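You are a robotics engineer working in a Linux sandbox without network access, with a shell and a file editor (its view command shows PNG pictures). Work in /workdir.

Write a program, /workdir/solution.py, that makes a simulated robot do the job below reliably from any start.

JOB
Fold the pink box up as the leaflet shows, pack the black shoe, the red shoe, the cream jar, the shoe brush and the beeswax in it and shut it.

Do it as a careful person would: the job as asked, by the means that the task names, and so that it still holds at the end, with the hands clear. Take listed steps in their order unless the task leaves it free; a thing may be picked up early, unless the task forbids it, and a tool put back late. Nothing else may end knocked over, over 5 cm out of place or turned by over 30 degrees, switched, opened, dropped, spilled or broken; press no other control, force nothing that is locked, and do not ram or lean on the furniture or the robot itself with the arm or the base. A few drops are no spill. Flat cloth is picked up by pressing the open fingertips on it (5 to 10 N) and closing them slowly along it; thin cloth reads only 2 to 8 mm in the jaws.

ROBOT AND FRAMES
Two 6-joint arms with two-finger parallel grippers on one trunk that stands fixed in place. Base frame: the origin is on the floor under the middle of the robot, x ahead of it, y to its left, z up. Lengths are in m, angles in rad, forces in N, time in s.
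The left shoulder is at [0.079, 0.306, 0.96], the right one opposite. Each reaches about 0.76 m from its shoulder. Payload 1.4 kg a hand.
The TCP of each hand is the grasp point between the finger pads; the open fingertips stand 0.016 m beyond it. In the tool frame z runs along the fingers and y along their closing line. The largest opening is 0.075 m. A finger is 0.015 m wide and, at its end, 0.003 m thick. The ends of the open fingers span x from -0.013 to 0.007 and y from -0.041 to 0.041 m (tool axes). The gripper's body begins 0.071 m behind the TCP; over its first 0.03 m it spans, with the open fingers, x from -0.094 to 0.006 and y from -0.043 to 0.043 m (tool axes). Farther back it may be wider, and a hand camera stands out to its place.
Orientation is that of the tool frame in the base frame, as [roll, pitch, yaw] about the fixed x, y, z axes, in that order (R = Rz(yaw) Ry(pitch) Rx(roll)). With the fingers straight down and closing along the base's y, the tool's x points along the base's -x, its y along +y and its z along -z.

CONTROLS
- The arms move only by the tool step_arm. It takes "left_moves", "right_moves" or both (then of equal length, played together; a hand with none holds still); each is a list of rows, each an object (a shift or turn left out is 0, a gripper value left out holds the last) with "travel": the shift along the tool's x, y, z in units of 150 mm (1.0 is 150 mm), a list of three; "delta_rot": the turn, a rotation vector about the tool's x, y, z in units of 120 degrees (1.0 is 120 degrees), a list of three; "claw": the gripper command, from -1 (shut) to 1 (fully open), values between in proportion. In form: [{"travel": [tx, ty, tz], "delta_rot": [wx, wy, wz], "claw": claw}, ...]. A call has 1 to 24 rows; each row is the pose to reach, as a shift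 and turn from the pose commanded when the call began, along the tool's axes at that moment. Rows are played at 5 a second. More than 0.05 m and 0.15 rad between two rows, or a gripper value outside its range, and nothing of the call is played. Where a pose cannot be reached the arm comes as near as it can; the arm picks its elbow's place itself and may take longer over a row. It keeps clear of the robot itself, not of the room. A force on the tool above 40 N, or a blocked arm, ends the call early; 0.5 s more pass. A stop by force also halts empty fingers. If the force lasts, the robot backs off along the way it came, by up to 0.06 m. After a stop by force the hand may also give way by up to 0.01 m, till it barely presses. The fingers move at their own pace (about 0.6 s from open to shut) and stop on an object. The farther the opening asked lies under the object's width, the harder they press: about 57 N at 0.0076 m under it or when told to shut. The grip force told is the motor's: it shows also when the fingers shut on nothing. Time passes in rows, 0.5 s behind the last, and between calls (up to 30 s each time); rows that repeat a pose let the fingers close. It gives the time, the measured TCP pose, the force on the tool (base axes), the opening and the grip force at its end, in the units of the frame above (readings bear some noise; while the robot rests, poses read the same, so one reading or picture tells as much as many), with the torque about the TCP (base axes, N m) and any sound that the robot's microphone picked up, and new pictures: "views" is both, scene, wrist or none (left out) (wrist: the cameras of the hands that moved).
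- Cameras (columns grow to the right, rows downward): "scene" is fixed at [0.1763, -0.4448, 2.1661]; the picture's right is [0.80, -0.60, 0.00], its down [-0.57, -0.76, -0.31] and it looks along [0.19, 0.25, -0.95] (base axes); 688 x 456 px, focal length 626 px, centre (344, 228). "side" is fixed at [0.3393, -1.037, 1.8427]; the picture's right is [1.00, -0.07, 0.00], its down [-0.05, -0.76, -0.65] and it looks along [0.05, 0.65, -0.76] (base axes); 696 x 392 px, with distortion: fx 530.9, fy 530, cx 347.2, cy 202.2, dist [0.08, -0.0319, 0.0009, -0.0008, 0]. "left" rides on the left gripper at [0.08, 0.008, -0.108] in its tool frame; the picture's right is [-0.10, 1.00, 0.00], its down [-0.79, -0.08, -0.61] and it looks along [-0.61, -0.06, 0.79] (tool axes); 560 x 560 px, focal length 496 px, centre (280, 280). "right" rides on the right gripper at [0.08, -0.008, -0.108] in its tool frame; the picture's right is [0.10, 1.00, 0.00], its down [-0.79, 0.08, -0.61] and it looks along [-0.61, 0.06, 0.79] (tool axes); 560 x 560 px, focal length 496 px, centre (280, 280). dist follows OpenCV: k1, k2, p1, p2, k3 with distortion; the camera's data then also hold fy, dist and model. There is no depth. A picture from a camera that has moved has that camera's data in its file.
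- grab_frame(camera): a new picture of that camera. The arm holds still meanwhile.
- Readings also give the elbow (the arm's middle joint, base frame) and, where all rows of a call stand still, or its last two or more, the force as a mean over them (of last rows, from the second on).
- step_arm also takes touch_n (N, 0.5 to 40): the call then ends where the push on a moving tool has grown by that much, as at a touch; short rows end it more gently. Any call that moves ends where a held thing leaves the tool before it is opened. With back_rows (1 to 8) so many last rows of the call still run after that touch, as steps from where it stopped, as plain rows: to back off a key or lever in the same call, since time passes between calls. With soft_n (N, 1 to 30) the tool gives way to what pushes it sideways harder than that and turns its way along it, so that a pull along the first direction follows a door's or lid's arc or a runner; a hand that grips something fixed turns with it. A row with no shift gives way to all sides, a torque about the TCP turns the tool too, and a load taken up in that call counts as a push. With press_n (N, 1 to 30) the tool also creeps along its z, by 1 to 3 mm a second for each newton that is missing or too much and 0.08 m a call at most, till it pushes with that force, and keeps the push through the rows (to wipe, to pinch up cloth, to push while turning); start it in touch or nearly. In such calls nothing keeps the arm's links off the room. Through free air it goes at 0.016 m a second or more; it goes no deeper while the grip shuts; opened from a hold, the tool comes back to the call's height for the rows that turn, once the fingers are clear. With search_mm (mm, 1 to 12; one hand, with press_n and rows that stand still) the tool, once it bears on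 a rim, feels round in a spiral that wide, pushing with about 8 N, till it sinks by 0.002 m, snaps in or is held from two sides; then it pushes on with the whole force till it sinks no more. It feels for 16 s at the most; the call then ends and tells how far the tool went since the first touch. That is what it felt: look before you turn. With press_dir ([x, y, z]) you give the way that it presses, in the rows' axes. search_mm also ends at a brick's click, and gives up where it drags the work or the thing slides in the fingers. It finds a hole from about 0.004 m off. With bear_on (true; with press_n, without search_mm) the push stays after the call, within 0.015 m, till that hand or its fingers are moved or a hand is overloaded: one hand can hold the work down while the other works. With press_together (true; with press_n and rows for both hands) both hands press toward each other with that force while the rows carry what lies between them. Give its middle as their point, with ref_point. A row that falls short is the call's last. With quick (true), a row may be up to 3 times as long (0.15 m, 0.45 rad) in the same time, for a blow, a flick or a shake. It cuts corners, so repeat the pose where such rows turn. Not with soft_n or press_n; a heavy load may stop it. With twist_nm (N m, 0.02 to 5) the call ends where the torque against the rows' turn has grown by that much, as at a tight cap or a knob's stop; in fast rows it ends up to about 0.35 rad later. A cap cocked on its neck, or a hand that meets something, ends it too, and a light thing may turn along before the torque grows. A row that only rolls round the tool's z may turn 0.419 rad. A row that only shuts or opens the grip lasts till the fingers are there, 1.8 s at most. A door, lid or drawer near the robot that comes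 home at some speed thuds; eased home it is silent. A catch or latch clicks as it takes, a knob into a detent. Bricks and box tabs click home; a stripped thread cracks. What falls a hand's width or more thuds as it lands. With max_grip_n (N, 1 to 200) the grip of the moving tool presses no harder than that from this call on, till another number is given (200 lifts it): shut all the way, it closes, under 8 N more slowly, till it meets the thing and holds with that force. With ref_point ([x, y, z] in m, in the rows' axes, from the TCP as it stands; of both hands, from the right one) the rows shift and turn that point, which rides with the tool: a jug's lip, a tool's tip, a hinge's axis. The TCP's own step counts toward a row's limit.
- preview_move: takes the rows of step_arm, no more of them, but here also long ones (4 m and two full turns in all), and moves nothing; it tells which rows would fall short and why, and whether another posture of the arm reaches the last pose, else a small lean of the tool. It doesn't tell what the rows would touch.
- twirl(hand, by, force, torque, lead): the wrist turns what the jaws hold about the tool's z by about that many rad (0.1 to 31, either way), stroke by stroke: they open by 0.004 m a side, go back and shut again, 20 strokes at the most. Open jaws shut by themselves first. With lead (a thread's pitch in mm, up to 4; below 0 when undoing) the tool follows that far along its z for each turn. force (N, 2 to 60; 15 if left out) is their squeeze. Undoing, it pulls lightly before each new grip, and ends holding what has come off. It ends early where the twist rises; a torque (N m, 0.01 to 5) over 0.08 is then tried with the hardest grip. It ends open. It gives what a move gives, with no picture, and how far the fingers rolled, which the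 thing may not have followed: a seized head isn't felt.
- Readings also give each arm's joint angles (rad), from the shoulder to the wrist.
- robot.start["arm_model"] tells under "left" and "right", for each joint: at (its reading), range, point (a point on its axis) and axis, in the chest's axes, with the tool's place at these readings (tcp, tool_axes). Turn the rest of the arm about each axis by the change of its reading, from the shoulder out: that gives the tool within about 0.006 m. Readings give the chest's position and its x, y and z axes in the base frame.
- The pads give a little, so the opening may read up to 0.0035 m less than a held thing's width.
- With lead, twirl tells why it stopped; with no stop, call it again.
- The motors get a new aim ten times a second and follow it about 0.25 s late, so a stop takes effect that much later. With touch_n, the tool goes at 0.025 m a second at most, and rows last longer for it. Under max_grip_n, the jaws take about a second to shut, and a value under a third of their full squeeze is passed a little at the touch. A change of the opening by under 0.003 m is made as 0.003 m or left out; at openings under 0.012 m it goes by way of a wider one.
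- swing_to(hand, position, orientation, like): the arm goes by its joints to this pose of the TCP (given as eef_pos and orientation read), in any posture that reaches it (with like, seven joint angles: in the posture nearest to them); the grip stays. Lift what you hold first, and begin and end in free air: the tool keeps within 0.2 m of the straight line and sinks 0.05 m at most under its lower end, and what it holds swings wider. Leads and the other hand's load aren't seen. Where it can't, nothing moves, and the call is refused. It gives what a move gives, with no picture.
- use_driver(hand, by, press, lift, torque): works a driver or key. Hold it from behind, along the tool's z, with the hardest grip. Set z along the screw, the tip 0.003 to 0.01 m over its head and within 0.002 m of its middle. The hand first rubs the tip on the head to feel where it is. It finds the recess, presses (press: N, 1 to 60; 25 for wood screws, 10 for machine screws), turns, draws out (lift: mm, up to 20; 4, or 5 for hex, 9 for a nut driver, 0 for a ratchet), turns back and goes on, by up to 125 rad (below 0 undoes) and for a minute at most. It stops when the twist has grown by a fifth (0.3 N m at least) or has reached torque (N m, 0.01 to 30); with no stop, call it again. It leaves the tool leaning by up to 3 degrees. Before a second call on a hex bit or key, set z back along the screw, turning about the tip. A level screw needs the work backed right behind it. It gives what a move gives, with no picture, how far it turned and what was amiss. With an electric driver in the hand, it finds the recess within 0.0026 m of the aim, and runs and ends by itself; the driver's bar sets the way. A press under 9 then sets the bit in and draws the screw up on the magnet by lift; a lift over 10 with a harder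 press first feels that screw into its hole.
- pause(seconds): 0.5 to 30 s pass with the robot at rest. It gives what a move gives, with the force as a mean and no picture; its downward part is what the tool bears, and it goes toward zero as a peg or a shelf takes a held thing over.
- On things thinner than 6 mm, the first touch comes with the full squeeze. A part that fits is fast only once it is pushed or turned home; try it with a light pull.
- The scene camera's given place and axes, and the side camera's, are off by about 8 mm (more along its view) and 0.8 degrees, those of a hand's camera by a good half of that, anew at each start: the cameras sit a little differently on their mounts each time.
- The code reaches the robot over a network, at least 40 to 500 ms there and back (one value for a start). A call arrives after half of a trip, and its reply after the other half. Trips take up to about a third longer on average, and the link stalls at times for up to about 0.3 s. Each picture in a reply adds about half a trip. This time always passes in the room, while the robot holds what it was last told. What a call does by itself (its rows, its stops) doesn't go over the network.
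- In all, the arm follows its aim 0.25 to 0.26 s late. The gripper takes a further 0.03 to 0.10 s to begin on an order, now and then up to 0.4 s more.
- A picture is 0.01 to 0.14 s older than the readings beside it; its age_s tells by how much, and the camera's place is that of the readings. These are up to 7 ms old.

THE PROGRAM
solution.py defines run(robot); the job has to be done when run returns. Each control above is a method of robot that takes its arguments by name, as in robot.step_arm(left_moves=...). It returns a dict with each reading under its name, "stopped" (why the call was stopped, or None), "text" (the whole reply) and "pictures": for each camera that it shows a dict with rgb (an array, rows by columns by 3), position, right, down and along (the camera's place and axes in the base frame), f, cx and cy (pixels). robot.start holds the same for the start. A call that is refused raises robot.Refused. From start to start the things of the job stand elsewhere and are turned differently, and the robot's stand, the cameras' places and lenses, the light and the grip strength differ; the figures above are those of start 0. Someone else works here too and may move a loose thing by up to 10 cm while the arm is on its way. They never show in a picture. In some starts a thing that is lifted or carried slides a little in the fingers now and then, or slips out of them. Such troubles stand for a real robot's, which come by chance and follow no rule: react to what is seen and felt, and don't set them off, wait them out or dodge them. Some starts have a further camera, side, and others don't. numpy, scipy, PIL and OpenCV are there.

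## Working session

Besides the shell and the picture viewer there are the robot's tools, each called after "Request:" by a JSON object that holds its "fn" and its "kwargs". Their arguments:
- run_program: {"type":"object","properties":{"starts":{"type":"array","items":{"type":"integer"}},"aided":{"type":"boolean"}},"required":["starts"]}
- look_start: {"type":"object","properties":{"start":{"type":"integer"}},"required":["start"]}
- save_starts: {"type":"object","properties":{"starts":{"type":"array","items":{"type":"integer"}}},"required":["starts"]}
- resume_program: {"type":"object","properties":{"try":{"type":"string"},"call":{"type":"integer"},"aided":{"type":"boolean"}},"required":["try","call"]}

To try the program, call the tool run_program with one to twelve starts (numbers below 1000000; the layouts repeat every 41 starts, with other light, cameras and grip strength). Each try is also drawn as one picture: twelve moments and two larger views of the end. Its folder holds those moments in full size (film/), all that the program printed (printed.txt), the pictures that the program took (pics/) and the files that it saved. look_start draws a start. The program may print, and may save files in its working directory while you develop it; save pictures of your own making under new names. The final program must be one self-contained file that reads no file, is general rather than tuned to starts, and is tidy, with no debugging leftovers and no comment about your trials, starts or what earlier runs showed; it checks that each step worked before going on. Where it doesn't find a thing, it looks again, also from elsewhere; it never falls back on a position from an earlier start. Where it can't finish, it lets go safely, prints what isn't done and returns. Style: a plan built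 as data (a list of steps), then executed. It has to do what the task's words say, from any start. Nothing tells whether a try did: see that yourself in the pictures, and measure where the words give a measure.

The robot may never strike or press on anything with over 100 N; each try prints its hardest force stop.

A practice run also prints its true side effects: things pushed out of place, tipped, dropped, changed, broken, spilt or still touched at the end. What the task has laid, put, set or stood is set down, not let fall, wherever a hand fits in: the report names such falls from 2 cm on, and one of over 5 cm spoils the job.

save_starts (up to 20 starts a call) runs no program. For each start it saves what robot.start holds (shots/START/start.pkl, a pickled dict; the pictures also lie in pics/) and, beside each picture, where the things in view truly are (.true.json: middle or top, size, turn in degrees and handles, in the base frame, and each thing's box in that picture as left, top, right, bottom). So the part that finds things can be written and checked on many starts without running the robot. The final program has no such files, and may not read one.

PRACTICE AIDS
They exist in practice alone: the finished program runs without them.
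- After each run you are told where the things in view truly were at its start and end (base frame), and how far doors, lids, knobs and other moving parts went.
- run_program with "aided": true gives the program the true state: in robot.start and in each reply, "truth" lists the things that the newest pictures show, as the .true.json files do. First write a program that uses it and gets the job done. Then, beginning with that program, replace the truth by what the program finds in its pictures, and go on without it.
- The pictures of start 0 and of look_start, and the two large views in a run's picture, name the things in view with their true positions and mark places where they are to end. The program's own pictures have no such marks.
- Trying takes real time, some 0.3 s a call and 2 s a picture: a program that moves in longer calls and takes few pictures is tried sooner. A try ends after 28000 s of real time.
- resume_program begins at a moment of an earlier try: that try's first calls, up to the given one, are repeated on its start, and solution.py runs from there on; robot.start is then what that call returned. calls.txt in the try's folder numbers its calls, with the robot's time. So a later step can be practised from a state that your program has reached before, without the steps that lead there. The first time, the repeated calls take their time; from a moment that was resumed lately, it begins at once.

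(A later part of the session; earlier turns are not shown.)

```bash
cd /workdir && cat src/d_see.py src/e_start.py
```

```text
# ---------------------------------------------------------------- seeing

# One finger's outline as its hand camera sees it (tool axes, y counted from the pad).
FINGER = np.array([(-34.28, 0, -24), (-6.22, 0, 15.04), (6.55, 0, 15.04), (6.55, 2.73, 15.04),
                   (6.55, 7.46, -11.94), (6.55, 15.39, -31)])
FINGER_SAMPLES = ((0.05, 0.93, 14), (0.2, 0.8, 4), (0.35, 0.65, 3), (0.12, 0.85, 8), (0.12, 0.9, 10))


class View:
    """One picture, with what the robot read when it was taken."""

    def __init__(self, camera, picture, arm=None):
        self.camera, self.focal = camera, picture["f"]
        self.centre = np.array([picture["cx"], picture["cy"]], float)
        axes = Rotation.from_matrix(np.c_[picture["right"], picture["down"], picture["along"]]).as_matrix()
        self.mount = pose_of(axes, np.array(picture["position"]) * 1000)
        if arm:
            self.mount = inverse(arm.read_pose()) @ self.mount
            self.joints, self.gap = arm.bent_joints(), arm.gap()
        self.rgb = cv2.GaussianBlur(picture["rgb"].astype(np.float32), (0, 0), 0.8)
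        red, green, blue = np.moveaxis(self.rgb, 2, 0)
        self.bright = self.rgb.max(2)
        self.redness, self.blueness = (red - green) / (red + green + 10), (blue - green) / (blue + green + 10)
        lit = np.percentile(self.bright[:len(red) * 2 // 3], 70)
        self.clear = cv2.erode((self.bright > 0.45 * lit).astype(np.uint8), np.ones((5, 5))) > 0
        card = self.clear & (self.redness > 0.1) & (self.redness < 0.24) & (self.blueness > -0.05)
        self.card_redness = np.median(self.redness[card]) if card.sum() > 300 else 0.16
        self.pink = np.clip((self.redness - self.card_redness) / 0.16 + 1, -0.2, 1.2)
        self.clear &= (self.redness < self.card_redness + 0.14) & ((self.pink < 0.4) | (self.blueness > -0.08))

    def pixels(self, points):
        """Where points, given in the camera's frame, fall in the picture."""
        return points[..., :2] / np.maximum(points[..., 2:], 5) * self.focal + self.centre

    def hull(self, points):
        return cv2.convexHull(np.round(np.clip(self.pixels(points), -9000, 9000)).astype(np.int32))


def sample(image, pixels, outside=0.0, order=1):
    return map_coordinates(image, [pixels[..., 1], pixels[..., 0]], order=order, cval=outside, output=np.float32)


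def find_edges(image, usable, pixels, normals, reach, least):
    """Along each normal, the offset of the image's steepest fall, and whether there is one."""
    offsets = np.arange(-reach - 2, reach + 2.1, 0.5)
    spots = pixels[:, None] + normals[:, None] * offsets[:, None]
    values, good = sample(image, spots), sample(usable.astype(np.uint8), spots, order=0)
    fall = (values[:, :-6] - values[:, 6:]) * good[:, :-6] * good[:, 6:] * good[:, 3:-3]
    offsets = offsets[3:-3]
    best = np.clip((fall * (1 - 0.3 * abs(offsets) / reach)).argmax(1), 1, len(offsets) - 2)
    before, peak, after = (fall[np.arange(len(best)), best + i] for i in (-1, 0, 1))
    found = (peak > least) & (before > 0) & (after > 0) & (peak >= 0.95 * np.maximum(before, after))
    return offsets[best] + np.clip(0.25 * (before - after) / np.minimum(before - 2 * peak + after, -1e-6), -0.5, 0.5), found


class World:
    """A Kalman filter over the box's place and creases, the arms' joint offsets and the cameras' mounts."""

    BOX = np.arange(3)
    ANGLE = {name: 3 + i for i, name in enumerate(HINGES)}
    OFFSETS = {"left": np.arange(17, 23), "right": np.arange(23, 29)}
    MOUNT = {"left": np.arange(29, 35), "right": np.arange(35, 41), "scene": np.arange(41, 47)}
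    STAND = {"left": np.arange(47, 52), "right": np.arange(52, 57)}
    JITTER = np.arange(57, 63)
    JITTER_SPREAD = [0.7, 0.7, 0.7, 0.12, 0.12, 0.12]

    def __init__(self):
        joints, mount = [1.0, 1.0, 1.0, 3.0, 3.0, 3.0], [4.5, 4.5, 5.0, 0.35, 0.35, 0.35]
        spread = ([50, 50, 20] + [0.05] * len(HINGES) + joints * 2 + mount * 2 + [8, 8, 14, 0.8, 0.8, 0.8]
                  + [8, 5, 4, 0.5, 0.7] * 2 + self.JITTER_SPREAD)
        self.state, self.covariance = np.zeros(len(spread)), np.diag(np.square(spread))

    def offsets(self, hand):
        return np.radians(self.state[self.OFFSETS[hand]])

    def stand(self, hand, state=None):
        """The small pose by which an arm as a whole stands off its nominal place."""
        return FOOT[hand] @ nudge(np.r_[(self.state if state is None else state)[self.STAND[hand]], 0]) @ inverse(FOOT[hand])

    def box(self, state=None):
        x, y, yaw = (self.state if state is None else state)[self.BOX]
        return shift(x, y, TABLE) @ rz(yaw)

    def angle(self, name):
        return self.state[self.ANGLE[name]]

    def angles(self, state=None):
        return {name: (self.state if state is None else state)[i] for name, i in self.ANGLE.items()}

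    def panels(self, state=None):
        return unfold(self.box(state), self.angles(state))

    def camera(self, view, state=None):
        state = self.state if state is None else state
        pose = view.mount @ nudge(state[self.MOUNT[view.camera]]) @ nudge(state[self.JITTER])
        if view.camera in HANDS:
            joints = view.joints + np.radians(state[self.OFFSETS[view.camera]])
            pose = self.stand(view.camera, state) @ forward(view.camera, joints) @ pose
        return pose

    def doubt_box(self, shift_by, turn_by):
        self.covariance[self.BOX, self.BOX] += np.square([shift_by, shift_by, turn_by])

    def set_angle(self, name, angle, spread):
        self._reset(self.ANGLE[name], angle, spread)

    def _reset(self, index, value, spread):
        self.state[index] = value
        self.covariance[index, :] = self.covariance[:, index] = 0
        self.covariance[index, index] = np.square(spread)

    def _fit(self, state, active, measure, reaches):
        """Iterate edge search and a robust Gauss-Newton step; gives the state, its covariance and the last misses."""
        prior, state = np.linalg.inv(self.covariance), state.copy()
        for reach in reaches:
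            offset, expected = measure(state, reach)
            misses, slopes = offset(state), np.zeros((0, len(state)))
            if len(misses) < 12:
                return self.state, self.covariance, misses, expected
            slopes = np.zeros((len(misses), len(state)))
            for i in active:
                moved = state.copy()
                moved[i] += 0.01
                slopes[:, i] = (offset(moved) - misses) / 0.01
            scale, step = max(0.7, reach / 5), np.zeros(len(state))
            for _ in range(6):
                weights = 1 / (1 + ((misses + slopes @ step) / scale) ** 2) / (2 * scale) ** 2
                information = prior + slopes.T @ (slopes * weights[:, None])
                step = -np.linalg.solve(information, slopes.T @ (weights * misses) + prior @ (state - self.state))
            state += step
            misses = misses + slopes @ step
        return state, np.linalg.inv(information), misses, expected

    def _accept(self, state, covariance):
        self.state, self.covariance = state, covariance
        self._reset(self.JITTER, 0.0, self.JITTER_SPREAD)

    def see_fingers(self, view):
        """Calibrate a hand camera's mount from the outline of its own fingers."""
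        points = np.concatenate([FINGER[i] + np.linspace(*shares)[:, None] * (FINGER[i + 1] - FINGER[i])
                                 for i, shares in enumerate(FINGER_SAMPLES)]) + (0, view.gap / 2, 0)
        along = np.concatenate([np.tile(unit(FINGER[i + 1] - FINGER[i]), (shares[2], 1))
                                for i, shares in enumerate(FINGER_SAMPLES)])
        points, along = np.r_[points, points * (1, -1, 1)], np.r_[along, -along * (1, -1, 1)]
        index = self.MOUNT[view.camera]

        def pixels(state, at):
            return view.pixels(apply(inverse(view.mount @ nudge(state[index])), at))

        def measure(state, reach):
            start = pixels(state, points)
            normals = unit(pixels(state, points + along) - start) @ [[0, -1], [1, 0]]
            offsets, found = find_edges(-view.bright, view.bright >= 0, start, normals, reach, 25)
            edges = start + normals * offsets[:, None]
            return (lambda trial: ((pixels(trial, points) - edges) * normals).sum(1)[found]), len(points)

        state, covariance, misses, expected = self._fit(self.state, index, measure, (35, 25, 12, 8, 5, 3, 3))
        good = (abs(misses) < 0.8).sum() > 0.7 * expected
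        if good:
            self._accept(state, covariance)
        return good

    def _outline(self, view, state, free):
        """The rim points that stand against the background: per panel, and all their pixels and outward normals."""
        to_camera = inverse(self.camera(view, state))
        poses = {name: to_camera @ pose for name, pose in self.panels(state).items()}
        covered = np.zeros(view.pink.shape, np.uint8)
        for name, pose in poses.items():
            cv2.fillConvexPoly(covered, view.hull(apply(pose, SLABS[name])), 1)
        rims, spots, normals = {}, [], []
        for name, pose in poses.items():
            points, along = RIMS[name]
            eye = inverse(pose)[:3, 3]
            across = unit(np.cross(along, points - eye))
            across *= np.sign((across * np.cross(along, (0, 0, 1))).sum(1))[:, None]
            points = points + np.sign(across[:, 2:]) * (0, 0, CARD / 2)
            seen = apply(pose, points)
            spot = view.pixels(seen)
            normal = unit(view.pixels(apply(pose, points + along)) - spot) @ [[0, -1], [1, 0]]
            normal *= np.sign(((view.pixels(apply(pose, points + across)) - spot) * normal).sum(1))[:, None]
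            keep = seen[:, 2] > 30
            for distance in (2, (2 + free) / 2, free):
                keep &= sample(covered, spot + normal * distance, 1, 0) == 0
            rims[name] = points[keep]
            spots.append(spot[keep])
            normals.append(normal[keep])
        return rims, np.concatenate(spots), np.concatenate(normals)

    def see_box(self, view, start=None, reaches=(14, 8, 5, 3, 3)):
        """Fit the box's outline; gives the share of the outline in view that matches, and takes a good fit over."""
        def measure(state, reach):
            rims, spots, normals = self._outline(view, state, reach + 3)
            offsets, found = find_edges(view.pink, view.clear, spots, normals, reach, 0.3)
            edges = spots + normals * offsets[:, None]

            def offset(trial):
                to_camera, poses = inverse(self.camera(view, trial)), self.panels(trial)
                seen = np.concatenate([apply(to_camera @ poses[name], points) for name, points in rims.items()])
                return ((view.pixels(seen) - edges) * normals).sum(1)[found]

            clear = view.clear.astype(np.uint8)
            return offset, (sample(clear, spots + 4 * normals, 0, 0) * sample(clear, spots - 4 * normals, 0, 0)).sum()

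        loose = [i for i in self.ANGLE.values() if self.covariance[i, i] > 0.01]
        active = np.r_[self.BOX, loose, self.OFFSETS.get(view.camera, []), self.STAND.get(view.camera, []),
                       self.MOUNT[view.camera], self.JITTER].astype(int)
        state, covariance, misses, expected = self._fit(self.state if start is None else start, active, measure, reaches)
        share = (abs(misses) < 1.3).sum() / max(expected, 30)
        if share > 0.6:
            self._accept(state, covariance)
        return share

    def search_box(self, view, shift_by, turn_by, start=None, grain=8.0):
        """The state with the box at the place, within the given ranges, where its outline suits the picture best."""
        state = (self.state if start is None else start).copy()
        poses, box = self.panels(state), self.box(state)
        camera = self.camera(view, state)
        wide = View.__new__(View)
        wide.focal, wide.centre, wide.pink = 300.0, np.array([450.0, 450.0]), np.zeros((900, 900))
        wide.camera, wide.mount, wide.joints = view.camera, view.mount, getattr(view, "joints", None)
        rims, spots, normals = self._outline(wide, state, 8)
        points = np.concatenate([apply(poses[name], rim) for name, rim in rims.items()])
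        outward = np.c_[normals, np.zeros(len(normals))] @ camera[:3, :3].T
        points, outward = points[::3], outward[::3]
        probes = apply(inverse(box), np.concatenate([points + outward * grain * k for k in (-0.7, -2, 0.7, 2)]))
        signs = np.repeat([1, 1, -1, -1], len(points))
        vote = cv2.GaussianBlur(np.where(view.clear, np.clip(2 * view.pink - 1, -1, 1), 0).astype(np.float32), (0, 0), 1.5)
        steps = np.arange(-(shift_by // grain), shift_by // grain + 1) * grain
        shifts = np.array([(x, y, 0) for x in steps for y in steps])
        to_camera, best = inverse(camera), (-np.inf, None)
        for turn in np.arange(-(turn_by // (grain / 2)), turn_by // (grain / 2) + 1) * grain / 2:
            seen = apply(to_camera @ box @ rz(turn), probes) + (shifts @ to_camera[:3, :3].T)[:, None]
            scores = sample(vote, view.pixels(seen), order=0) @ signs
            if scores.max() > best[0]:
                best = scores.max(), (*shifts[scores.argmax(), :2], turn)
        state[self.BOX] += best[1]
        return state


# ---------------------------------------------------------------- finding the blank and calibrating the arms

EYE = np.array([80.0, 0, -108.0])               # a hand camera's place in the tool
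GAZE = unit([-0.39, 0, 0.92])                   # the middle of the part of its picture that the fingers leave free


def upright(hand, point, lean=0.0, tilt=0.0, roll=0.0):
    """The tool's turn over a point: leaning out from the arm's foot, tilted sideways and rolled."""
    return rz(bearing(point[0] - 60, point[1] - 300 * SIDE[hand])) @ ry(-lean) @ rx(tilt) @ rz(roll) @ DOWN


def aimed(turn, target, distance):
    """The tool pose with the given turn whose camera looks at the target."""
    return shift(*(np.asarray(target) - apply(turn, EYE + GAZE * distance))) @ turn


def travel(arm, pose, load=NOTHING):
    """Go to a pose, high enough to pass over all that stands on the table, also with a load's points in the hand."""
    obstacles, best = arm.cell.obstacles(), (-np.inf, None)
    ends = stack([Pose(arm.goal.tool, arm.goal.gap), pose])
    for level in TABLE + np.array([0, 100, 140, 180, 220, 260, 300]):
        raised = shift(z=np.maximum(level - ends.tool[:, 2, 3], 0)) @ ends.tool
        q = solve(arm.hand, np.array([ends.tool[0], *raised, ends.tool[1]]))
        way = forward(arm.hand, np.concatenate([np.linspace(q[i], q[i + 1], count)[1:] for i, count in enumerate((4, 24, 4))]))
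        room = hand_clearance(way, np.full(len(way), OPEN), obstacles)
        if len(load):
            room = np.minimum(room, cKDTree(obstacles).query(apply(way, load))[0].min(1))
        room = room[np.min(length(way[:, None, :3, 3] - ends.tool[:, :3, 3]), 1) > 15]
        room = min(room.min(initial=ENOUGH), 10 * slack(q[1:3]).min() - 20)
        best = max(best, (room, raised, way), key=lambda option: option[0])
        if room >= ENOUGH:
            break
    if len(load):
        return arm.move(*map(Pose, best[2]), step=30, turn=7, holding=True)
    up, over = best[1]
    if up[2, 3] > ends.tool[0, 2, 3] + 1:
        arm.move(Pose(up), step=40)
    arm.swing(Pose(over, pose.gap))
    if over[2, 3] > pose.tool[2, 3] + 1:
        arm.move(pose, step=35)


def park(cell, *hands):
    for hand in hands or HANDS:
        arm, place = cell.arms[hand], (200, 560 * SIDE[hand], 990)
        if length(arm.goal.tool[:3, 3] - place) > 30 or arm.goal.gap < OPEN - 3:
            travel(arm, Pose(shift(*place) @ upright(hand, place), OPEN))


def find_blank(cell):
    world = cell.world
    view = cell.look("scene")
    world.state[world.BOX] = 420, -120, 0
    state = world.search_box(view, 240, 180, grain=16)
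    state = world.search_box(view, 20, 8, state, grain=4)
    world.state[world.BOX] = state[world.BOX]
    return world.see_box(view, state, (4, 3, 2, 2)) > 0.6


def calibration_views(cell, hand, count):
    """Poses as unlike each other as can be from which the hand's camera sees the blank's rim."""
    arm, box, random = cell.arms[hand], cell.world.box(), np.random.default_rng(0)
    corners = apply(box, [(x, y, 0) for x in (-135, 135) for y in (-125, 110, 230)])
    poses = stack([Pose(aimed(upright(hand, target, *random.uniform((-10, -35, -100), (35, 35, 100))), target,
                              random.uniform(250, 330)), OPEN) for target in random.choice(corners, 1500)])
    x, y, z = poses.point().T
    poses = poses[(x > 250) & (x < 500) & (y * SIDE[hand] > -130) & (np.minimum(z, apply(poses.tool, EYE)[:, 2]) > TABLE + 100)]
    poses = poses[sweep(arm, poses, cell.fixtures)[0] > 15]
    joints = arm.plan(poses)[0] * (2, 2, 2, 1.5, 1.5, 0.7)
    chosen = [np.linalg.norm(joints - joints.mean(0), axis=1).argmin()]
    while len(chosen) < count:
        chosen.append(np.linalg.norm(joints[:, None] - joints[chosen], axis=2).min(1).argmax())
    return [poses[i] for i in chosen]


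def calibrate(cell, hand, wanted=7):
    """Learn where an arm's fingers truly are from pictures of them and of the flat blank."""
    arm, world = cell.arms[hand], cell.world
    fingers, matched = False, 0
    for pose in calibration_views(cell, hand, 2 * wanted):
        try:
            arm.swing(pose)
        except cell.robot.Refused:
            continue
        view = cell.look(hand)
        fingers = fingers or world.see_fingers(view)
        if matched < 2:
            matched += world.see_box(view, world.search_box(view, 48, 8), (30, 20, 14, 8, 5, 3, 3)) > 0.6
        else:
            matched += world.see_box(view) > 0.6
        if fingers and matched >= wanted:
            break
    park(cell, hand)
    return fingers and matched >= wanted
```

```bash
cd /workdir && cat src/f_plan.py src/h_move.py src/i_shut.py src/j_pack.py
```

```text
# ---------------------------------------------------------------- arranging the two arms

FINGER_END = 6.3            # half the width of a fingertip
ENOUGH = 22.0               # more room than this is worth nothing
FRONT = family("front wall") + ["left front ear", "right front ear"]


class Way:
    """A way to use one hand on the box. It is laid out in the box's frame, and then given to an arm."""

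    cost = 0.0

    def given(self, arm, box):
        way = copy.copy(self)
        way.arm, way.frame = arm, box @ self.frame
        return way

    def miss(self):
        """How far the fingertip is from where it was sent, in the base frame."""
        return self.arm.goal.point(self.arm.tool()) - self.arm.goal.point()


class Finger(Way):
    """One finger, steered in the cross-section of a crease: x outward and z up from the hinge line."""

    def __init__(self, frame, sense, pitch, along=0.0):
        self.frame, self.sense, self.along, self.pitch = frame, sense, along, pitch
        self.cost = abs(pitch) / 8

    def at(self, x, z, lean, gap, force=(0, 0), inner=False):
        """The outer finger's tip, or the inner one's, at a point; lean tips the hand outward."""
        spot = np.array([-FINGER_END * np.sign(self.pitch), self.sense * (gap if inner else -gap) / 2, TIP])
        turn = ry(lean) @ rz(90 * self.sense) @ DOWN @ ry(self.pitch)
        return Pose(self.frame @ shift(x, self.along, z) @ turn @ shift(*-spot), gap,
                    self.frame[:3, :3] @ (force[0], 0, force[1]), spot)

    def place(self):
        return self.arm.goal.point(inverse(self.frame) @ self.arm.tool())[::2]

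    def push(self):
        return (self.arm.push() @ self.frame[:3, :3])[::2]


class Hold(Way):
    """Both open fingertips pressing the blank to the table."""

    def __init__(self, spot, roll, lean, force, gap=OPEN):
        self.frame, self.turn = shift(*spot, CARD), rz(roll) @ DOWN @ ry(lean)
        self.spot = np.array([-FINGER_END * np.sign(lean), 0, TIP])
        self.force, self.gap, self.cost = force, gap, abs(lean) / 15

    def at(self, height, share=0.0):
        return Pose(self.frame @ shift(z=height) @ self.turn @ shift(*-self.spot), self.gap,
                    self.frame[:3, :3] @ self.force * share, self.spot)

    def outline(self):
        return [self.at(65), self.at(32), self.at(0), self.at(0, 1)]


def holds(spots, rolls, force):
    return [Hold(spot, roll + flip, lean, force)
            for spot in spots for roll in rolls for flip in (0, 180) for lean in (-30, -15, 0, 15, 30)]


class Pinch(Way):
    """The jaws hold an upright wall from above."""

    def __init__(self, wall, thickness, roll, lean):
        self.frame, self.wall, self.gap, self.cost = np.eye(4), wall, thickness + 18, abs(lean) / 10
        self.turn = rz(roll) @ DOWN @ ry(lean) @ shift(z=-TIP)

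    def at(self, height, share=0.0):
        return Pose(self.frame @ self.wall @ self.turn @ shift(z=-height), self.gap * (1 - share))

    def outline(self):
        return [self.at(55), self.at(28), self.at(0), self.at(0, 1)]


def pinches(walls, thickness, leans=(-30, -15, 0, 15, 30)):
    return [Pinch(wall, thickness, roll, lean) for wall in walls for roll in (0, 180) for lean in leans]


def front_pinches(*places, **options):
    return pinches([shift(x, -67.4, 31) for x in places], 9.6, **options)


def nearby(points, poses, distance):
    places = poses.tool[..., :3, 3].reshape(-1, 3)
    return points[((points > places.min(0) - distance) & (points < places.max(0) + distance)).all(1)]


def sweep(arm, poses, obstacles, tall=NOTHING, spare=-3):
    """Pose by pose, the room that an arm has, and the balls that it fills: truly, as read and as commanded."""
    world, hand = arm.cell.world, arm.hand
    expected, command, room = arm.plan(poses)
    frames = links(hand, np.stack([expected + world.offsets(hand), expected, command], -2))
    filled = balls(frames, poses.gap[..., None])
    filled[..., 0, :, :] = apply(world.stand(hand), filled[..., 0, :, :])
    tips = apply(poses.tool, np.multiply.outer(poses.gap, [(0, 0.5, 0), (0, -0.5, 0)]) + (0, 0, TIP))
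    rooms = [room, 100 - length(frames[6][..., 2, :3, 3] - frames[6][..., 1, :3, 3]),
             (beam_distance(filled[..., ::2, :, :]) - np.maximum(RADII, 8)).min((-1, -2)),
             np.where(tips[..., 2] < TABLE + 5, arm.cell.inside_table(tips), ENOUGH).min(-1),
             hand_clearance(poses.tool, poses.gap, nearby(obstacles, poses, 220)) + spare]
    tall = np.r_[tall, obstacles[obstacles[:, 2] > TABLE + 70]]
    if len(tall):
        distances = cKDTree(tall).query(filled[..., 0, BEHIND_HAND, :], distance_upper_bound=110)[0]
        rooms.append((distances - RADII[BEHIND_HAND]).min(-1))
    return np.minimum(np.min(rooms, 0), ENOUGH), filled


def between(these, those):
    """The least room between the balls of two arms: truly, and as the robot reckons when it moves either."""
    these, those = these[..., (0, 2, 1, 2), :, :] - (350, 0, 900), those[..., (0, 1, 2, 2), :, :] - (350, 0, 900)
    these, those = these.astype(np.float32), those.astype(np.float32)
    squares = (these ** 2).sum(-1)[..., None] + (those ** 2).sum(-1)[..., None, :] - 2 * these @ those.swapaxes(-1, -2)
    return (np.sqrt(abs(squares)) - np.maximum(RADII[:, None] + RADII, 10)).min((-1, -2, -3))


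class Ways:
    """Those of some ways for which the box itself leaves room. It is given as points, at once or for each pose."""

    def __init__(self, ways, points):
        poses = stack([stack(way.outline()) for way in ways])
        stages = points if isinstance(points, list) else [points] * poses.gap.shape[1]
        room = np.min([hand_clearance(poses.tool[:, i], poses.gap[:, i], stage) + 3 for i, stage in enumerate(stages)], 0)
        room, points = np.minimum(room, hand_bottom(poses.tool, poses.gap).min(1)), np.r_[stages[0], stages[-2]]
        self.ways, self.poses = np.array(ways)[room > 0], poses[room > 0]
        self.room, self.tall = np.minimum(room[room > 0] * 2, ENOUGH), points[points[:, 2] > 70][::3]

    def open_to(self, arm, box, obstacles, spare=-3):
        """The ways that an arm can go when the box is at a place, as (way, room, balls) and the best first."""
        poses = self.poses.moved(box)
        index = np.flatnonzero(slack(solve(arm.hand, poses.tool)).min(1) > -3)
        if not len(index):
            return []
        room, filled = sweep(arm, poses[index], obstacles, apply(box, self.tall), spare)
        found = zip(self.ways[index], np.minimum(room.min(1), self.room[index]), filled)
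        return sorted([option for option in found if option[1] > 0], key=lambda option: option[0].cost - option[1])


def arrange(cell, box, work, help=None, obstacles=NOTHING, best=-np.inf):
    """The best working way, with the best way for the other hand to help if that is wanted, and their score."""
    best = (best, None, None)
    for hand, arm in cell.arms.items():
        other, helpers = cell.arms[OTHER[hand]], None
        for way, room, filled in work.open_to(arm, box, obstacles):
            if room - way.cost <= best[0]:
                break
            if help is None:
                best = room - way.cost, way.given(arm, box), None
                continue
            helpers = help.open_to(other, box, obstacles) if helpers is None else helpers
            hopes = np.array([min(room, its_room) - way.cost - helper.cost for helper, its_room, _ in helpers])
            for first in range(0, len(helpers), 12):
                group = [i for i in np.argsort(-hopes, kind="stable")[first:first + 12] if hopes[i] > best[0]]
                if not group:
                    break
                theirs = np.array([helpers[i][2] for i in group])
                apart = np.minimum(between(filled, theirs[:, -1:]).min(1), between(filled[:1], theirs[:, :-1]).min(1))
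                scores = np.minimum(hopes[group], apart - way.cost - [helpers[i][0].cost for i in group])
                if scores.max() > best[0]:
                    best = scores.max(), way.given(arm, box), helpers[group[scores.argmax()]][0].given(other, box)
    return best


# ---------------------------------------------------------------- moving the box

def box_at(x, y, yaw):
    return shift(x, y, TABLE) @ rz(yaw)


def place_of(box):
    return np.array([*box[:2, 3], bearing(*box[:2, 0])])


def glide(start, goal, count):
    """The box's poses on the straight way between two places."""
    return box_at(*(start + np.linspace(0, 1, count)[:, None] * (*(goal - start)[:2], wrap(goal[2] - start[2]))).T)


def carry_ways(angles):
    sides = [name for name in ("left side", "right side") if angles[name] > 75]
    walls = [crease_frame(angles, name) @ ry(90 - 86) @ shift(y=y, z=23) @ rz(90) for name in sides for y in (-35, 0, 35)]
    ways = pinches(walls, CARD) + (front_pinches(-70, 0, 70) if angles["inner wall"] > 80 else [])
    return Ways(ways, surface(angles, sides + FRONT))


def best_carry(cell, ways, boxes):
    """The way and the hand that can take the box farthest through a row of poses, and how many poses that is."""
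    best = (1, -np.inf, None)
    for arm in cell.arms.values():
        rooms = dict(zip(ways.ways, ways.room))
        for count, box in enumerate(boxes, 1):
            rooms = {way: min(room, rooms[way]) for way, room, _ in ways.open_to(arm, box, cell.fixtures) if way in rooms and room > 5}
            for way, room in rooms.items():
                best = max(best, (count, room - way.cost, way.given(arm, boxes[0])), key=lambda option: option[:2])
    return best[0], best[2]


def carry(cell, pinch, boxes):
    world, arm = cell.world, pinch.arm
    take_places(cell, pinch)
    take_hold(pinch)
    show("clamped", pinch)
    start = inverse(world.box())
    arm.move(*[pinch.at(0, 1).moved(box @ start) for box in boxes[1:]], step=14, turn=5)
    arm.settle(1.5)
    pinch.frame = boxes[-1]
    world.state[world.BOX] = place_of(boxes[-1])
    let_go(pinch)
    leave_places(cell, pinch)
    world.doubt_box(8, 3)
    return world.see_box(cell.look("scene"), None, (8, 5, 4, 3, 2, 2))


# ---------------------------------------------------------------- shutting the lid

class Sweep(Way):
    """The fingers' slanted edges raise the lid and hook over its rim; then their tips press it down."""

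    WALL, LID, TORQUE, GAP = 41.1, 128.1, 240.0, 50.0
    RAMP, HOOK = np.array([-24.0, 0, -8]), np.array([-45.0, 0, -31])

    def __init__(self, angles, along):
        self.frame, self.rest = crease_frame(angles, "back wall") @ shift(y=along), angles["back wall"] + angles["lid"]

    def at(self, spot, x, z, lean, force):
        return Pose(self.frame @ shift(x, 0, z) @ ry(lean) @ rz(180) @ DOWN @ shift(*-spot), self.GAP,
                    self.frame[:3, :3] @ (force[0], 0, force[1]), spot)

    def behind(self, angle):
        """The lid and the back wall rise as one."""
        radius, spot = self.WALL + self.LID + 1, self.RAMP + (self.HOOK - self.RAMP) * np.clip((angle - 72) / 24, 0, 1)
        need = self.TORQUE / radius * np.clip((angle - self.rest) / 25, 0, 1)
        return self.at(spot, radius * cos(angle), radius * sin(angle), np.clip(95 - angle, 0, 45), (-need * sin(angle), need * cos(angle)))

    def hooked(self, slope):
        """Pushing down the lid keeps the box from sliding."""
        need, along = self.TORQUE / self.LID, np.interp(slope, (50, 75), (2, 5))
        force = along * cos(slope) - need * sin(slope), -along * sin(slope) - need * cos(slope)
        return self.at(self.HOOK, -(self.LID + 1) * cos(slope), self.WALL + (self.LID + 1) * sin(slope), 0, force)

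    def on_lid(self, slope, force=None):
        lean, reach = np.interp(slope, (28, 48), (45, 0)), np.interp(slope, (28, 48), (52, 63))
        off = CARD / 2 + FINGER_END * abs(sin(lean - slope))
        force = force or (-self.TORQUE / reach * sin(slope - 22), -self.TORQUE / reach)
        return self.at(np.array([0, 0, TIP]), off * sin(slope) - reach * cos(slope), self.WALL + reach * sin(slope) + off * cos(slope), lean, force)

    def outline(self):
        start = self.behind(self.rest - 10)
        return [Pose(shift(z=60) @ start.tool, self.GAP), start, self.behind(70), self.hooked(78),
                self.on_lid(48), self.on_lid(26), self.on_lid(8, (-5, -20))]


class Shoehorn(Finger):
    """The back of a finger stands over the front wall and holds the lid's flap in while it goes down."""

    PUSH = 7.5

    def tip(self, x, height=0.0, share=0.0):
        return self.at(x + 2.7, 47.5 + height, 20, 60.0, (-self.PUSH * share, 0), inner=True)

    def outline(self):
        return [self.tip(25, 30), self.tip(25), self.tip(-8, 0, 1), self.tip(-17, 0, 1)]
# ---------------------------------------------------------------- handling the things

def thing_points(name):
    long, wide, high = THINGS[name]
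    return grid(np.linspace(-long / 2, long / 2, long // 9), np.linspace(-wide / 2, wide / 2, wide // 9), (high / 3, high))


class Grasp(Way):
    """The jaws take a thing across, pitched along it. If they come skewed, they turn it their way as they shut."""

    def __init__(self, name, across, pitch, skew):
        long, wide, high = THINGS[name]
        self.frame, self.skew, self.pitch, self.across = np.eye(4), skew, pitch, across
        self.width = long if abs(sin(across)) > 0.9 else wide
        self.turn = shift(z=max(high / 2, 14)) @ rz(across) @ DOWN @ ry(pitch) @ shift(z=10 - TIP)
        self.cost = abs(pitch) / 10 + abs(skew) / 4 + (self.width > wide)

    def at(self, height, gap, skewed=False):
        return Pose(self.frame @ shift(z=height) @ rz(self.skew * skewed) @ self.turn, gap)


class Pick(Grasp):
    def outline(self):
        return [self.at(height, min(self.width + 30, OPEN), True) for height in (70, 35, 0)]


class Place(Grasp):
    def outline(self):
        return [self.at(height, self.width + 8) for height in (70, 35, 0)]


def grasp_choices(name):
    long, wide, _ = THINGS[name]
    turns = range(0, 360, 30) if long == wide else range(0, 360, 90) if long < 60 else (0, 180)
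    return [(across, pitch) for across in turns for pitch in (-45, -30, -15, 0, 15, 30, 45)]


def best_transfer(cell, name, goals):
    """The best way to take a thing to one of some poses, given with their costs: (score, pick, place)."""
    obstacles, start, best = cell.obstacles(name), cell.things[name], (-np.inf, None, None)
    choices = grasp_choices(name)
    picks = Ways([Pick(name, *choice, skew) for choice in choices for skew in (-30, -15, 0, 15, 30)], NOTHING)
    for arm in cell.arms.values():
        options = {}
        for pick, room, _ in picks.open_to(arm, start, obstacles):
            options.setdefault((pick.across, pick.pitch), (room, pick))
        if not options:
            continue
        places = Ways([Place(name, *choice, 0) for choice in options], NOTHING)
        for goal, cost in goals:
            for place, room, _ in places.open_to(arm, goal, obstacles, spare=8):
                its_room, pick = options[place.across, place.pitch]
                score = min(room, its_room) - pick.cost - cost
                if score > best[0]:
                    best = score, pick.given(arm, start), place.given(arm, goal)
    return best


def transfer(cell, name, pick, place):
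    arm = pick.arm
    above, _, down = pick.outline()
    park(cell, OTHER[arm.hand])
    travel(arm, above)
    arm.move(above.toward(down, 0.4))
    arm.settle(1.5)
    arm.move(down, step=12)
    empty = cell.call("pause", seconds=1.5)[arm.hand + "_ft_force"]
    arm.move(*[pick.at(0, 0.0, True)] * 7, max_grip_n=20)
    show("gripped", pick)
    del cell.things[name]
    arm.move(pick.at(30, 0.0), pick.at(70, 0.0), step=15, holding=True)
    travel(arm, place.at(70, 0.0), apply(inverse(pick.turn), thing_points(name)))
    arm.move(place.at(50, 0.0))
    arm.settle(1.5)
    print("   weight", np.array(cell.call("pause", seconds=1.5)[arm.hand + "_ft_force"]), empty, arm.push())
    arm.move(place.at(10, 0.0), place.at(-2, 0.0), step=10, holding=True)
    show("down", place)
    arm.move(*[place.at(-1, arm.gap() + 10)] * 3, place.at(35, arm.gap() + 10), place.at(70, arm.gap() + 10), step=15, max_grip_n=200)
    cell.things[name] = place.frame
```

```bash
cd /workdir && cat src/g_fold.py
```

```text
# ---------------------------------------------------------------- folding

def take_hold(hold):
    if length(hold.arm.goal.point() - hold.at(60).point()) > 30:
        travel(hold.arm, hold.at(60))
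    hold.arm.move(hold.at(45), hold.at(28))
    hold.arm.settle(1.5)
    hold.arm.move(hold.at(8), hold.at(3), hold.at(0), *[hold.at(0, 1)] * 3, step=10)


def let_go(hold):
    hold.arm.move(*[hold.at(0)] * 3, hold.at(15), hold.at(60), step=15)


def take_places(cell, way, hold=None):
    """Bring the working hand over its place, look, and set the other hand down on the blank."""
    world, before = cell.world, cell.world.box()
    park(cell, OTHER[way.arm.hand])
    travel(way.arm, Pose(way.outline()[0].tool, OPEN))
    world.doubt_box(3, 1)
    world.see_box(cell.look(way.arm.hand))
    moved = world.box() @ inverse(before)
    way.frame = moved @ way.frame
    if hold:
        hold.frame = moved @ hold.frame
        take_hold(hold)


def leave_places(cell, way, hold=None):
    if hold:
        let_go(hold)
    park(cell, OTHER[way.arm.hand], way.arm.hand)


def swept(angles, name, *stages, without=()):
    """The box's points at all stages of a crease's turn."""
    fixed = set(PANELS) - set(family(name))
    return np.concatenate([surface(angles, without)] + [surface({**angles, name: stage}, fixed) for stage in stages])


class SideStroke(Finger):
    """The outer finger's pad lifts a side wall by its edge."""

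    WIDTH, YIELD, FIRM, LEAN, GAP = 41.1, 5.7, 11.0, 4.0, 74.0

    def beside(self, height, force=(0, 0), off=5.0):
        return self.at(self.WIDTH + off, height - CARD / 2, self.LEAN, self.GAP, force)

    def along_arc(self, angle, rest, overlap, most):
        """The pose with the wall at an angle, its edge so far up the pad, and the force that this takes."""
        need = self.YIELD * np.clip((angle - rest) / (18 + 0.4 * rest), 0, 1)
        inward = min(most, max(need, 2.0) / max(sin(angle), 0.01))
        lift = (need - inward * sin(angle)) / max(cos(angle), 0.3)
        x, z = self.WIDTH * cos(angle) + CARD / 2 * sin(angle), self.WIDTH * sin(angle) - CARD / 2 * cos(angle)
        return self.at(x, z - overlap, self.LEAN, self.GAP, (-inward, lift))

    def outline(self):
        return [self.beside(60), self.along_arc(0, 0, 0, self.FIRM), self.along_arc(24, 0, 0, self.FIRM),
                self.along_arc(45, 5, 3, 8), self.along_arc(70, 5, 3, 8)]


def lift_side_ways(angles, name):
    frame, outward = crease_frame(angles, name), np.sign(CREASE[name][0, 3])
    strokes = [SideStroke(frame, sense, pitch) for sense in (1, -1) for pitch in (-30, -20, -10, 0, 10, 20)]
    return (Ways(strokes, surface(angles, family(name))),
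            Ways(holds([(-outward * x, 0) for x in (20, 45, 70)], (-35, -15, 0, 15, 35), (2 * outward, 0, -23)), swept(angles, name, 70)))


def touch_table(finger, above, down):
    """Set the fingertip on the table, and take the height read there for the table's."""
    finger.arm.move(above)
    finger.arm.settle()
    finger.arm.move(Pose(down.tool, down.gap, at=down.at), down, step=5)
    if -1.5 < finger.miss()[2] < 5:
        finger.frame = shift(z=finger.miss()[2]) @ finger.frame


def meet_edge(stroke, force):
    """Push the finger against the flap's edge, and take the place where it stops for the edge's."""
    touch_table(stroke, stroke.beside(10), stroke.beside(0, (0, -2)))
    stroke.arm.move(stroke.beside(0, (-3, -3), 0), stroke.beside(0, (-force, -2), 0), step=6)
    stroke.frame = shift(*np.clip(stroke.miss()[:2], -10, 10)) @ stroke.frame
    stroke.arm.move(stroke.beside(0, (-force, -2), 0), step=6)
    show("anch", stroke)


def lift_side(cell, name, stroke, hold):
    arm, frame = stroke.arm, stroke.frame
    meet_edge(stroke, stroke.FIRM)
    for angle in range(10, 39, 4):
        arm.move(stroke.along_arc(angle, 0, 0, stroke.FIRM), step=3)
        show(angle, stroke)
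        if stroke.place()[1] > stroke.WIDTH * sin(23) - CARD / 2 or stroke.push()[0] > -6:
            break
    if stroke.push()[0] > -6:
        arm.move(stroke.at(-20, 25, stroke.LEAN, stroke.GAP))
    stroke.frame = frame
    arm.move(stroke.beside(12), step=12)
    meet_edge(stroke, 8)
    arm.move(*[stroke.along_arc(angle, 5, 3, 8) for angle in range(10, 71, 5)], step=3)
    show("up", stroke)
    stroke.frame = frame
    arm.move(stroke.beside(35), stroke.beside(60), step=10)
    show("rel", stroke)
    cell.world.set_angle(name, 43, 10)


class Clamp(Finger):
    """The jaws take a raised flap from its free edge and turn it round its crease; the table holds the rest flat."""

    RADIUS = 15.0

    def around(self, angle, inner=0.0, outer=0.0, back=0.0, press=0.0):
        """The tool in line with the flap at an angle, the pads so far to its inner and outer side."""
        radius = self.RADIUS + back
        return self.at(radius * cos(angle) + outer * sin(angle), radius * sin(angle) - outer * cos(angle),
                       90 - angle, inner + outer, (0, -press))

    def outline(self):
        return [self.around(75, 8, 32, 60), self.around(75, 8, 32), self.around(110), self.around(145, press=3)]


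def bend_side_ways(angles, name):
    frame = crease_frame(angles, name)
    clamps = [Clamp(frame, sense, pitch) for sense in (1, -1) for pitch in (-40, -30, -20, -10, 0, 10, 20)]
    return Ways(clamps, surface(angles, family(name))), None


def bend_side(cell, name, clamp, _):
    arm = clamp.arm
    arm.move(clamp.around(75, 8, 32, 30))
    arm.settle(1.5)
    arm.move(clamp.around(75, 8, 32))
    show("astride", clamp)
    arm.move(*[clamp.around(75, 8, outer) for outer in (24, 16, 8)], *[clamp.around(75, half, half) for half in (4, 0, 0, 0)])
    show("clamped", clamp)
    arm.move(*[clamp.around(angle, press=3) for angle in np.linspace(80, 146, 12)], turn=7)
    cell.call("pause", seconds=7)
    show("over", clamp)
    arm.move(*[clamp.around(angle) for angle in range(135, 84, -10)])
    arm.move(*[clamp.around(85, 12, 12)] * 3, clamp.around(85, 12, 12, 60))
    show("rel", clamp)
    cell.world.set_angle(name, 85, 3)


def mix(before, after, share):
    return {name: angle + (after[name] - angle) * share for name, angle in before.items()}


class Grip(Way):
    """The jaws take a flap and lead it from where it stands over a peak, and back to where it will rest.

    With no pitch the tool points at the crease, else partly along it. To spare the wrist it may start rolled ahead
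    of the flap, which the jaws then bring round as they shut.
    """

    def __init__(self, name, stages, sense, pitch, ahead, spot):
        self.name, self.spot, self.pitch, self.sense, self.ahead = name, spot, pitch, sense, ahead
        self.start, self.peak, self.rest = stages
        self.taken = {**self.start, name: self.start[name] + ahead}
        self.turn = rz(pitch) @ pose_of(np.c_[(0, sense, 0), (0, 0, -sense), (-1, 0, 0)])
        self.frame, self.cost = np.eye(4), ahead / 15

    def at(self, angles, play=0.0, back=0.0):
        lead, pivot = max(self.taken[self.name] - angles[self.name], 0), 8 * cos(self.pitch)
        flap = self.frame @ crease_frame(angles, self.name) @ ry(-angles[self.name]) @ shift(*self.spot)
        return Pose(flap @ shift(pivot) @ ry(-lead) @ shift(-pivot) @ self.turn @ shift(z=-TIP - back), 2 * play + 0.5 * lead)

    def through(self, before, after, count):
        return [self.at(mix(before, after, share)) for share in np.linspace(0, 1, count)]

    def outline(self):
        return [self.at(self.start, 10, 50), self.at(self.start, 10), *self.through(self.taken, self.peak, 4), self.at(self.rest, 10, 50)]


def grip_ways(angles, name, peak, places, touched, holding, held=()):
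    """Ways to grip a flap at places given as (pitch, spot), and to hold the box meanwhile."""
    peak = {**angles, **peak}
    rest = {**mix(peak, angles, 0.6), name: 0.635 * (peak[name] - 11)}
    grips = [Grip(name, (angles, peak, rest), sense, pitch, ahead, spot)
             for sense in (1, -1) for pitch, spot in places for ahead in (0, 25, 50)]
    stages = [mix(angles, peak, share) for share in (0, 0, 0, 1 / 3, 2 / 3, 1)] + [rest]
    return (Ways(grips, [surface(stage, touched) for stage in stages]),
            Ways(holding, np.concatenate([surface(stage, held) for stage in stages[2:6]])))


def ear_ways(angles, name):
    outward, up = np.sign(CREASE[name][0, 3]), np.sign(crease_frame(angles, name)[2, 1])
    places = [(up * pitch, (33 - 6 * cos(pitch), up)) for pitch in (60, 75, 90, 105, 120)]
    spots = [(-outward * x, y) for x, y in ((65, 0), (80, 175), (0, 200), (70, -125))]
    return grip_ways(angles, name, {name: 153}, places, (name, PANELS[name][0]), holds(spots, (-45, 0, 45, 90), (0, 0, -8)))


def wing_ways(angles, name):
    up = np.sign(CREASE[name][0, 3])
    places = [(up * pitch, (16 + 8 * sin(pitch), up * 18 * sin(pitch))) for pitch in (20, 40, 55, 70, 85)]
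    return grip_ways(angles, name, {name: 145, "back wall": min(angles["back wall"], 30)}, places, [name], front_pinches(-75, -40, 0, 40, 75), FRONT)


def flap_ways(angles, name):
    places = [(pitch, (15 + 6 * abs(sin(pitch)), 85 * np.sign(pitch) * (abs(pitch) > 35))) for pitch in range(-75, 76, 15)]
    return grip_ways(angles, name, {name: 118, "back wall": min(angles["back wall"], 20)}, places, [name], front_pinches(-75, -40, 0, 40, 75), FRONT)


def turn_flap(cell, name, grip, _):
    arm = grip.arm
    arm.move(*[grip.at(grip.start, 10, 50)] * 2, grip.at(grip.start, 10, 30))
    arm.settle(1.5)
    arm.move(grip.at(grip.start, 10), grip.at(grip.start, 4), *grip.through(grip.start, grip.taken, 5), *[grip.at(grip.taken)] * 3, step=10)
    show("clamped", grip)
    arm.move(*grip.through(grip.taken, grip.peak, 12), turn=7)
    cell.call("pause", seconds=5)
    show("over", grip)
    arm.move(*grip.through(grip.peak, grip.rest, 6), *[grip.at(grip.rest, 10)] * 2, grip.at(grip.rest, 10, 50), turn=7)
    show("rel", grip)
    for crease, angle in grip.rest.items():
        if abs(angle - grip.start[crease]) > 0.1:
            cell.world.set_angle(crease, angle, 5)


class Roll(Finger):
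    """The inner fingertip lifts the front wall by the inner wall's edge, pushes it over and presses it down inside."""

    WIDTH, TORQUE, BACK, GAP, LEAN = 87.6, 270.0, 2.7, 55.0, -2.0
    TOP, TOP_WIDTH = 41.1, 6.6

    def tip(self, x, z, force=(0, 0), gap=GAP, lean=LEAN):
        return self.at(x, z, lean, gap, force, inner=True)

    def beside(self, height, force=(0, 0), off=5.0):
        return self.tip(self.WIDTH + self.BACK + off, height - CARD / 2, force)

    def rising(self, angle, overlap, rest=None, peak=45):
        """The three panels rise as one, their edge so far up the finger's back; rest is where they spring back to."""
        need = np.interp(angle, (0, 22, 40, 85), (0, 300, 310, 220)) / self.WIDTH
        inward = min(8.0, max(need, 2.0) / max(sin(angle), 0.01))
        if rest:
            need *= np.clip((angle - rest) / (peak - rest), 0, 1)
            inward = need / sin(angle)
        lift = (need - inward * sin(angle)) / max(cos(angle), 0.3)
        x, z = self.WIDTH * cos(angle) + CARD / 2 * sin(angle), self.WIDTH * sin(angle) - CARD / 2 * cos(angle)
        return self.tip(x + self.BACK + 0.17 * overlap, z - overlap, (-inward, lift))

    def tipping(self, angle, overlap):
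        """The front wall stands against the sides, and the inner wall tips over by an angle."""
        radius = self.WIDTH - self.TOP - overlap
        along, across = np.array([-sin(angle), cos(angle)]), np.array([-cos(angle), -sin(angle)])
        x, z = (self.BACK, self.TOP) + radius * along - CARD / 2 * across
        force = np.interp(angle, (0, 28, 90), (0, 255, 210)) / radius
        ease = np.interp(angle, (45, 80), (0, 1))
        return self.tip(x + 2 * ease, z, (1.3 * ease - force * cos(angle), -force * sin(angle)))

    def outline(self):
        return [self.beside(60), self.rising(0, 0), self.rising(45, 3), self.tipping(28, 8), self.tipping(60, 8),
                self.tip(-30, 31, (1, -10), 42, 0), self.tip(-8, 5, (0, -22), 0, 0)]


def roll_ways(angles, name):
    frame = crease_frame(angles, name)
    rolls = [Roll(frame, sense, pitch) for sense in (1, -1) for pitch in (-30, -20, -10, 0, 10, 20)]
    return (Ways(rolls, surface(angles, family(name) + ["left front ear", "right front ear"])),
            Ways(holds([(x, 45) for x in (-35, 0, 35)], (70, 90, 110), (0, -3, -22)), swept(angles, name, 90)))


class LidStroke(Finger):
    """The back of the shut fingers goes under the edge of the lid's flap and raises lid and back wall."""

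    WIDTH, TILT, MOST = 201.5, 8.0, 96.0

    def beside(self, height):
        return self.at(self.WIDTH + 12, height, 30, 0.0)

    def under(self, angle, rest=0.0):
        """The edge lies on the fingers' back at an angle; rest is where the lid springs back to."""
        need, overlap = np.interp(angle, (rest, rest + 26, 100), (0, 260, 220)) / self.WIDTH, 20.0
        lean, slant = np.interp(angle, (20, 80), (30, 10)), max(angle, 35)
        x = self.WIDTH * cos(angle) + 6 - overlap * sin(lean)
        return self.at(x, self.WIDTH * sin(angle) - overlap * cos(lean), lean, 0.0, (-need * cos(90 - slant), need * sin(90 - slant)))

    def outline(self):
        return [self.beside(70), self.beside(3)] + [self.under(angle) for angle in (10, 35, 60, 80, self.MOST)]


def raise_lid_ways(angles, name):
    frame = crease_frame(angles, name)
    strokes = [LidStroke(frame, sense, pitch, along) for sense in (1, -1) for pitch in (-30, -15, 0, 15) for along in (-60, 0, 60)]
    return (Ways(strokes, surface(angles, family(name))),
            Ways(front_pinches(-60, 0, 60), swept({**angles, "lid": 22}, name, 45, 70, 86, without=FRONT)))


def raise_lid(cell, name, stroke, hold):
    arm, toe = stroke.arm, hold.frame @ shift(y=-72.2)
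    tilted = hold.at(0, 1).moved(toe @ rx(stroke.TILT) @ inverse(toe))
    hold.arm.move(tilted, turn=2)
    show("tilt", hold); cell.look("scene"); print(truebox())
    arm.move(*[stroke.beside(70)] * 2, stroke.beside(25))
    arm.settle(1.5)
    arm.move(stroke.beside(3), stroke.under(7), step=8)
    show("under", stroke)
    arm.move(*[stroke.under(angle) for angle in range(10, 35, 4)], step=10)
    show(34, stroke)
    hold.arm.move(hold.at(0, 1), turn=2)
    show("level", stroke)
    for low, top in ((36, 60), (64, 80), (84, 96)):
        arm.move(*[stroke.under(angle) for angle in np.arange(low, top + 1, 4)], step=16)
        show(top, stroke)
    cell.call("pause", seconds=3)
    arm.move(*[stroke.under(angle, 54) for angle in range(92, 41, -5)], step=20)
    arm.move(Pose(shift(z=50) @ arm.goal.tool))
    show("back", stroke)
    cell.world.set_angle(name, 44, 6)
    cell.world.set_angle("lid", 13, 4)
```

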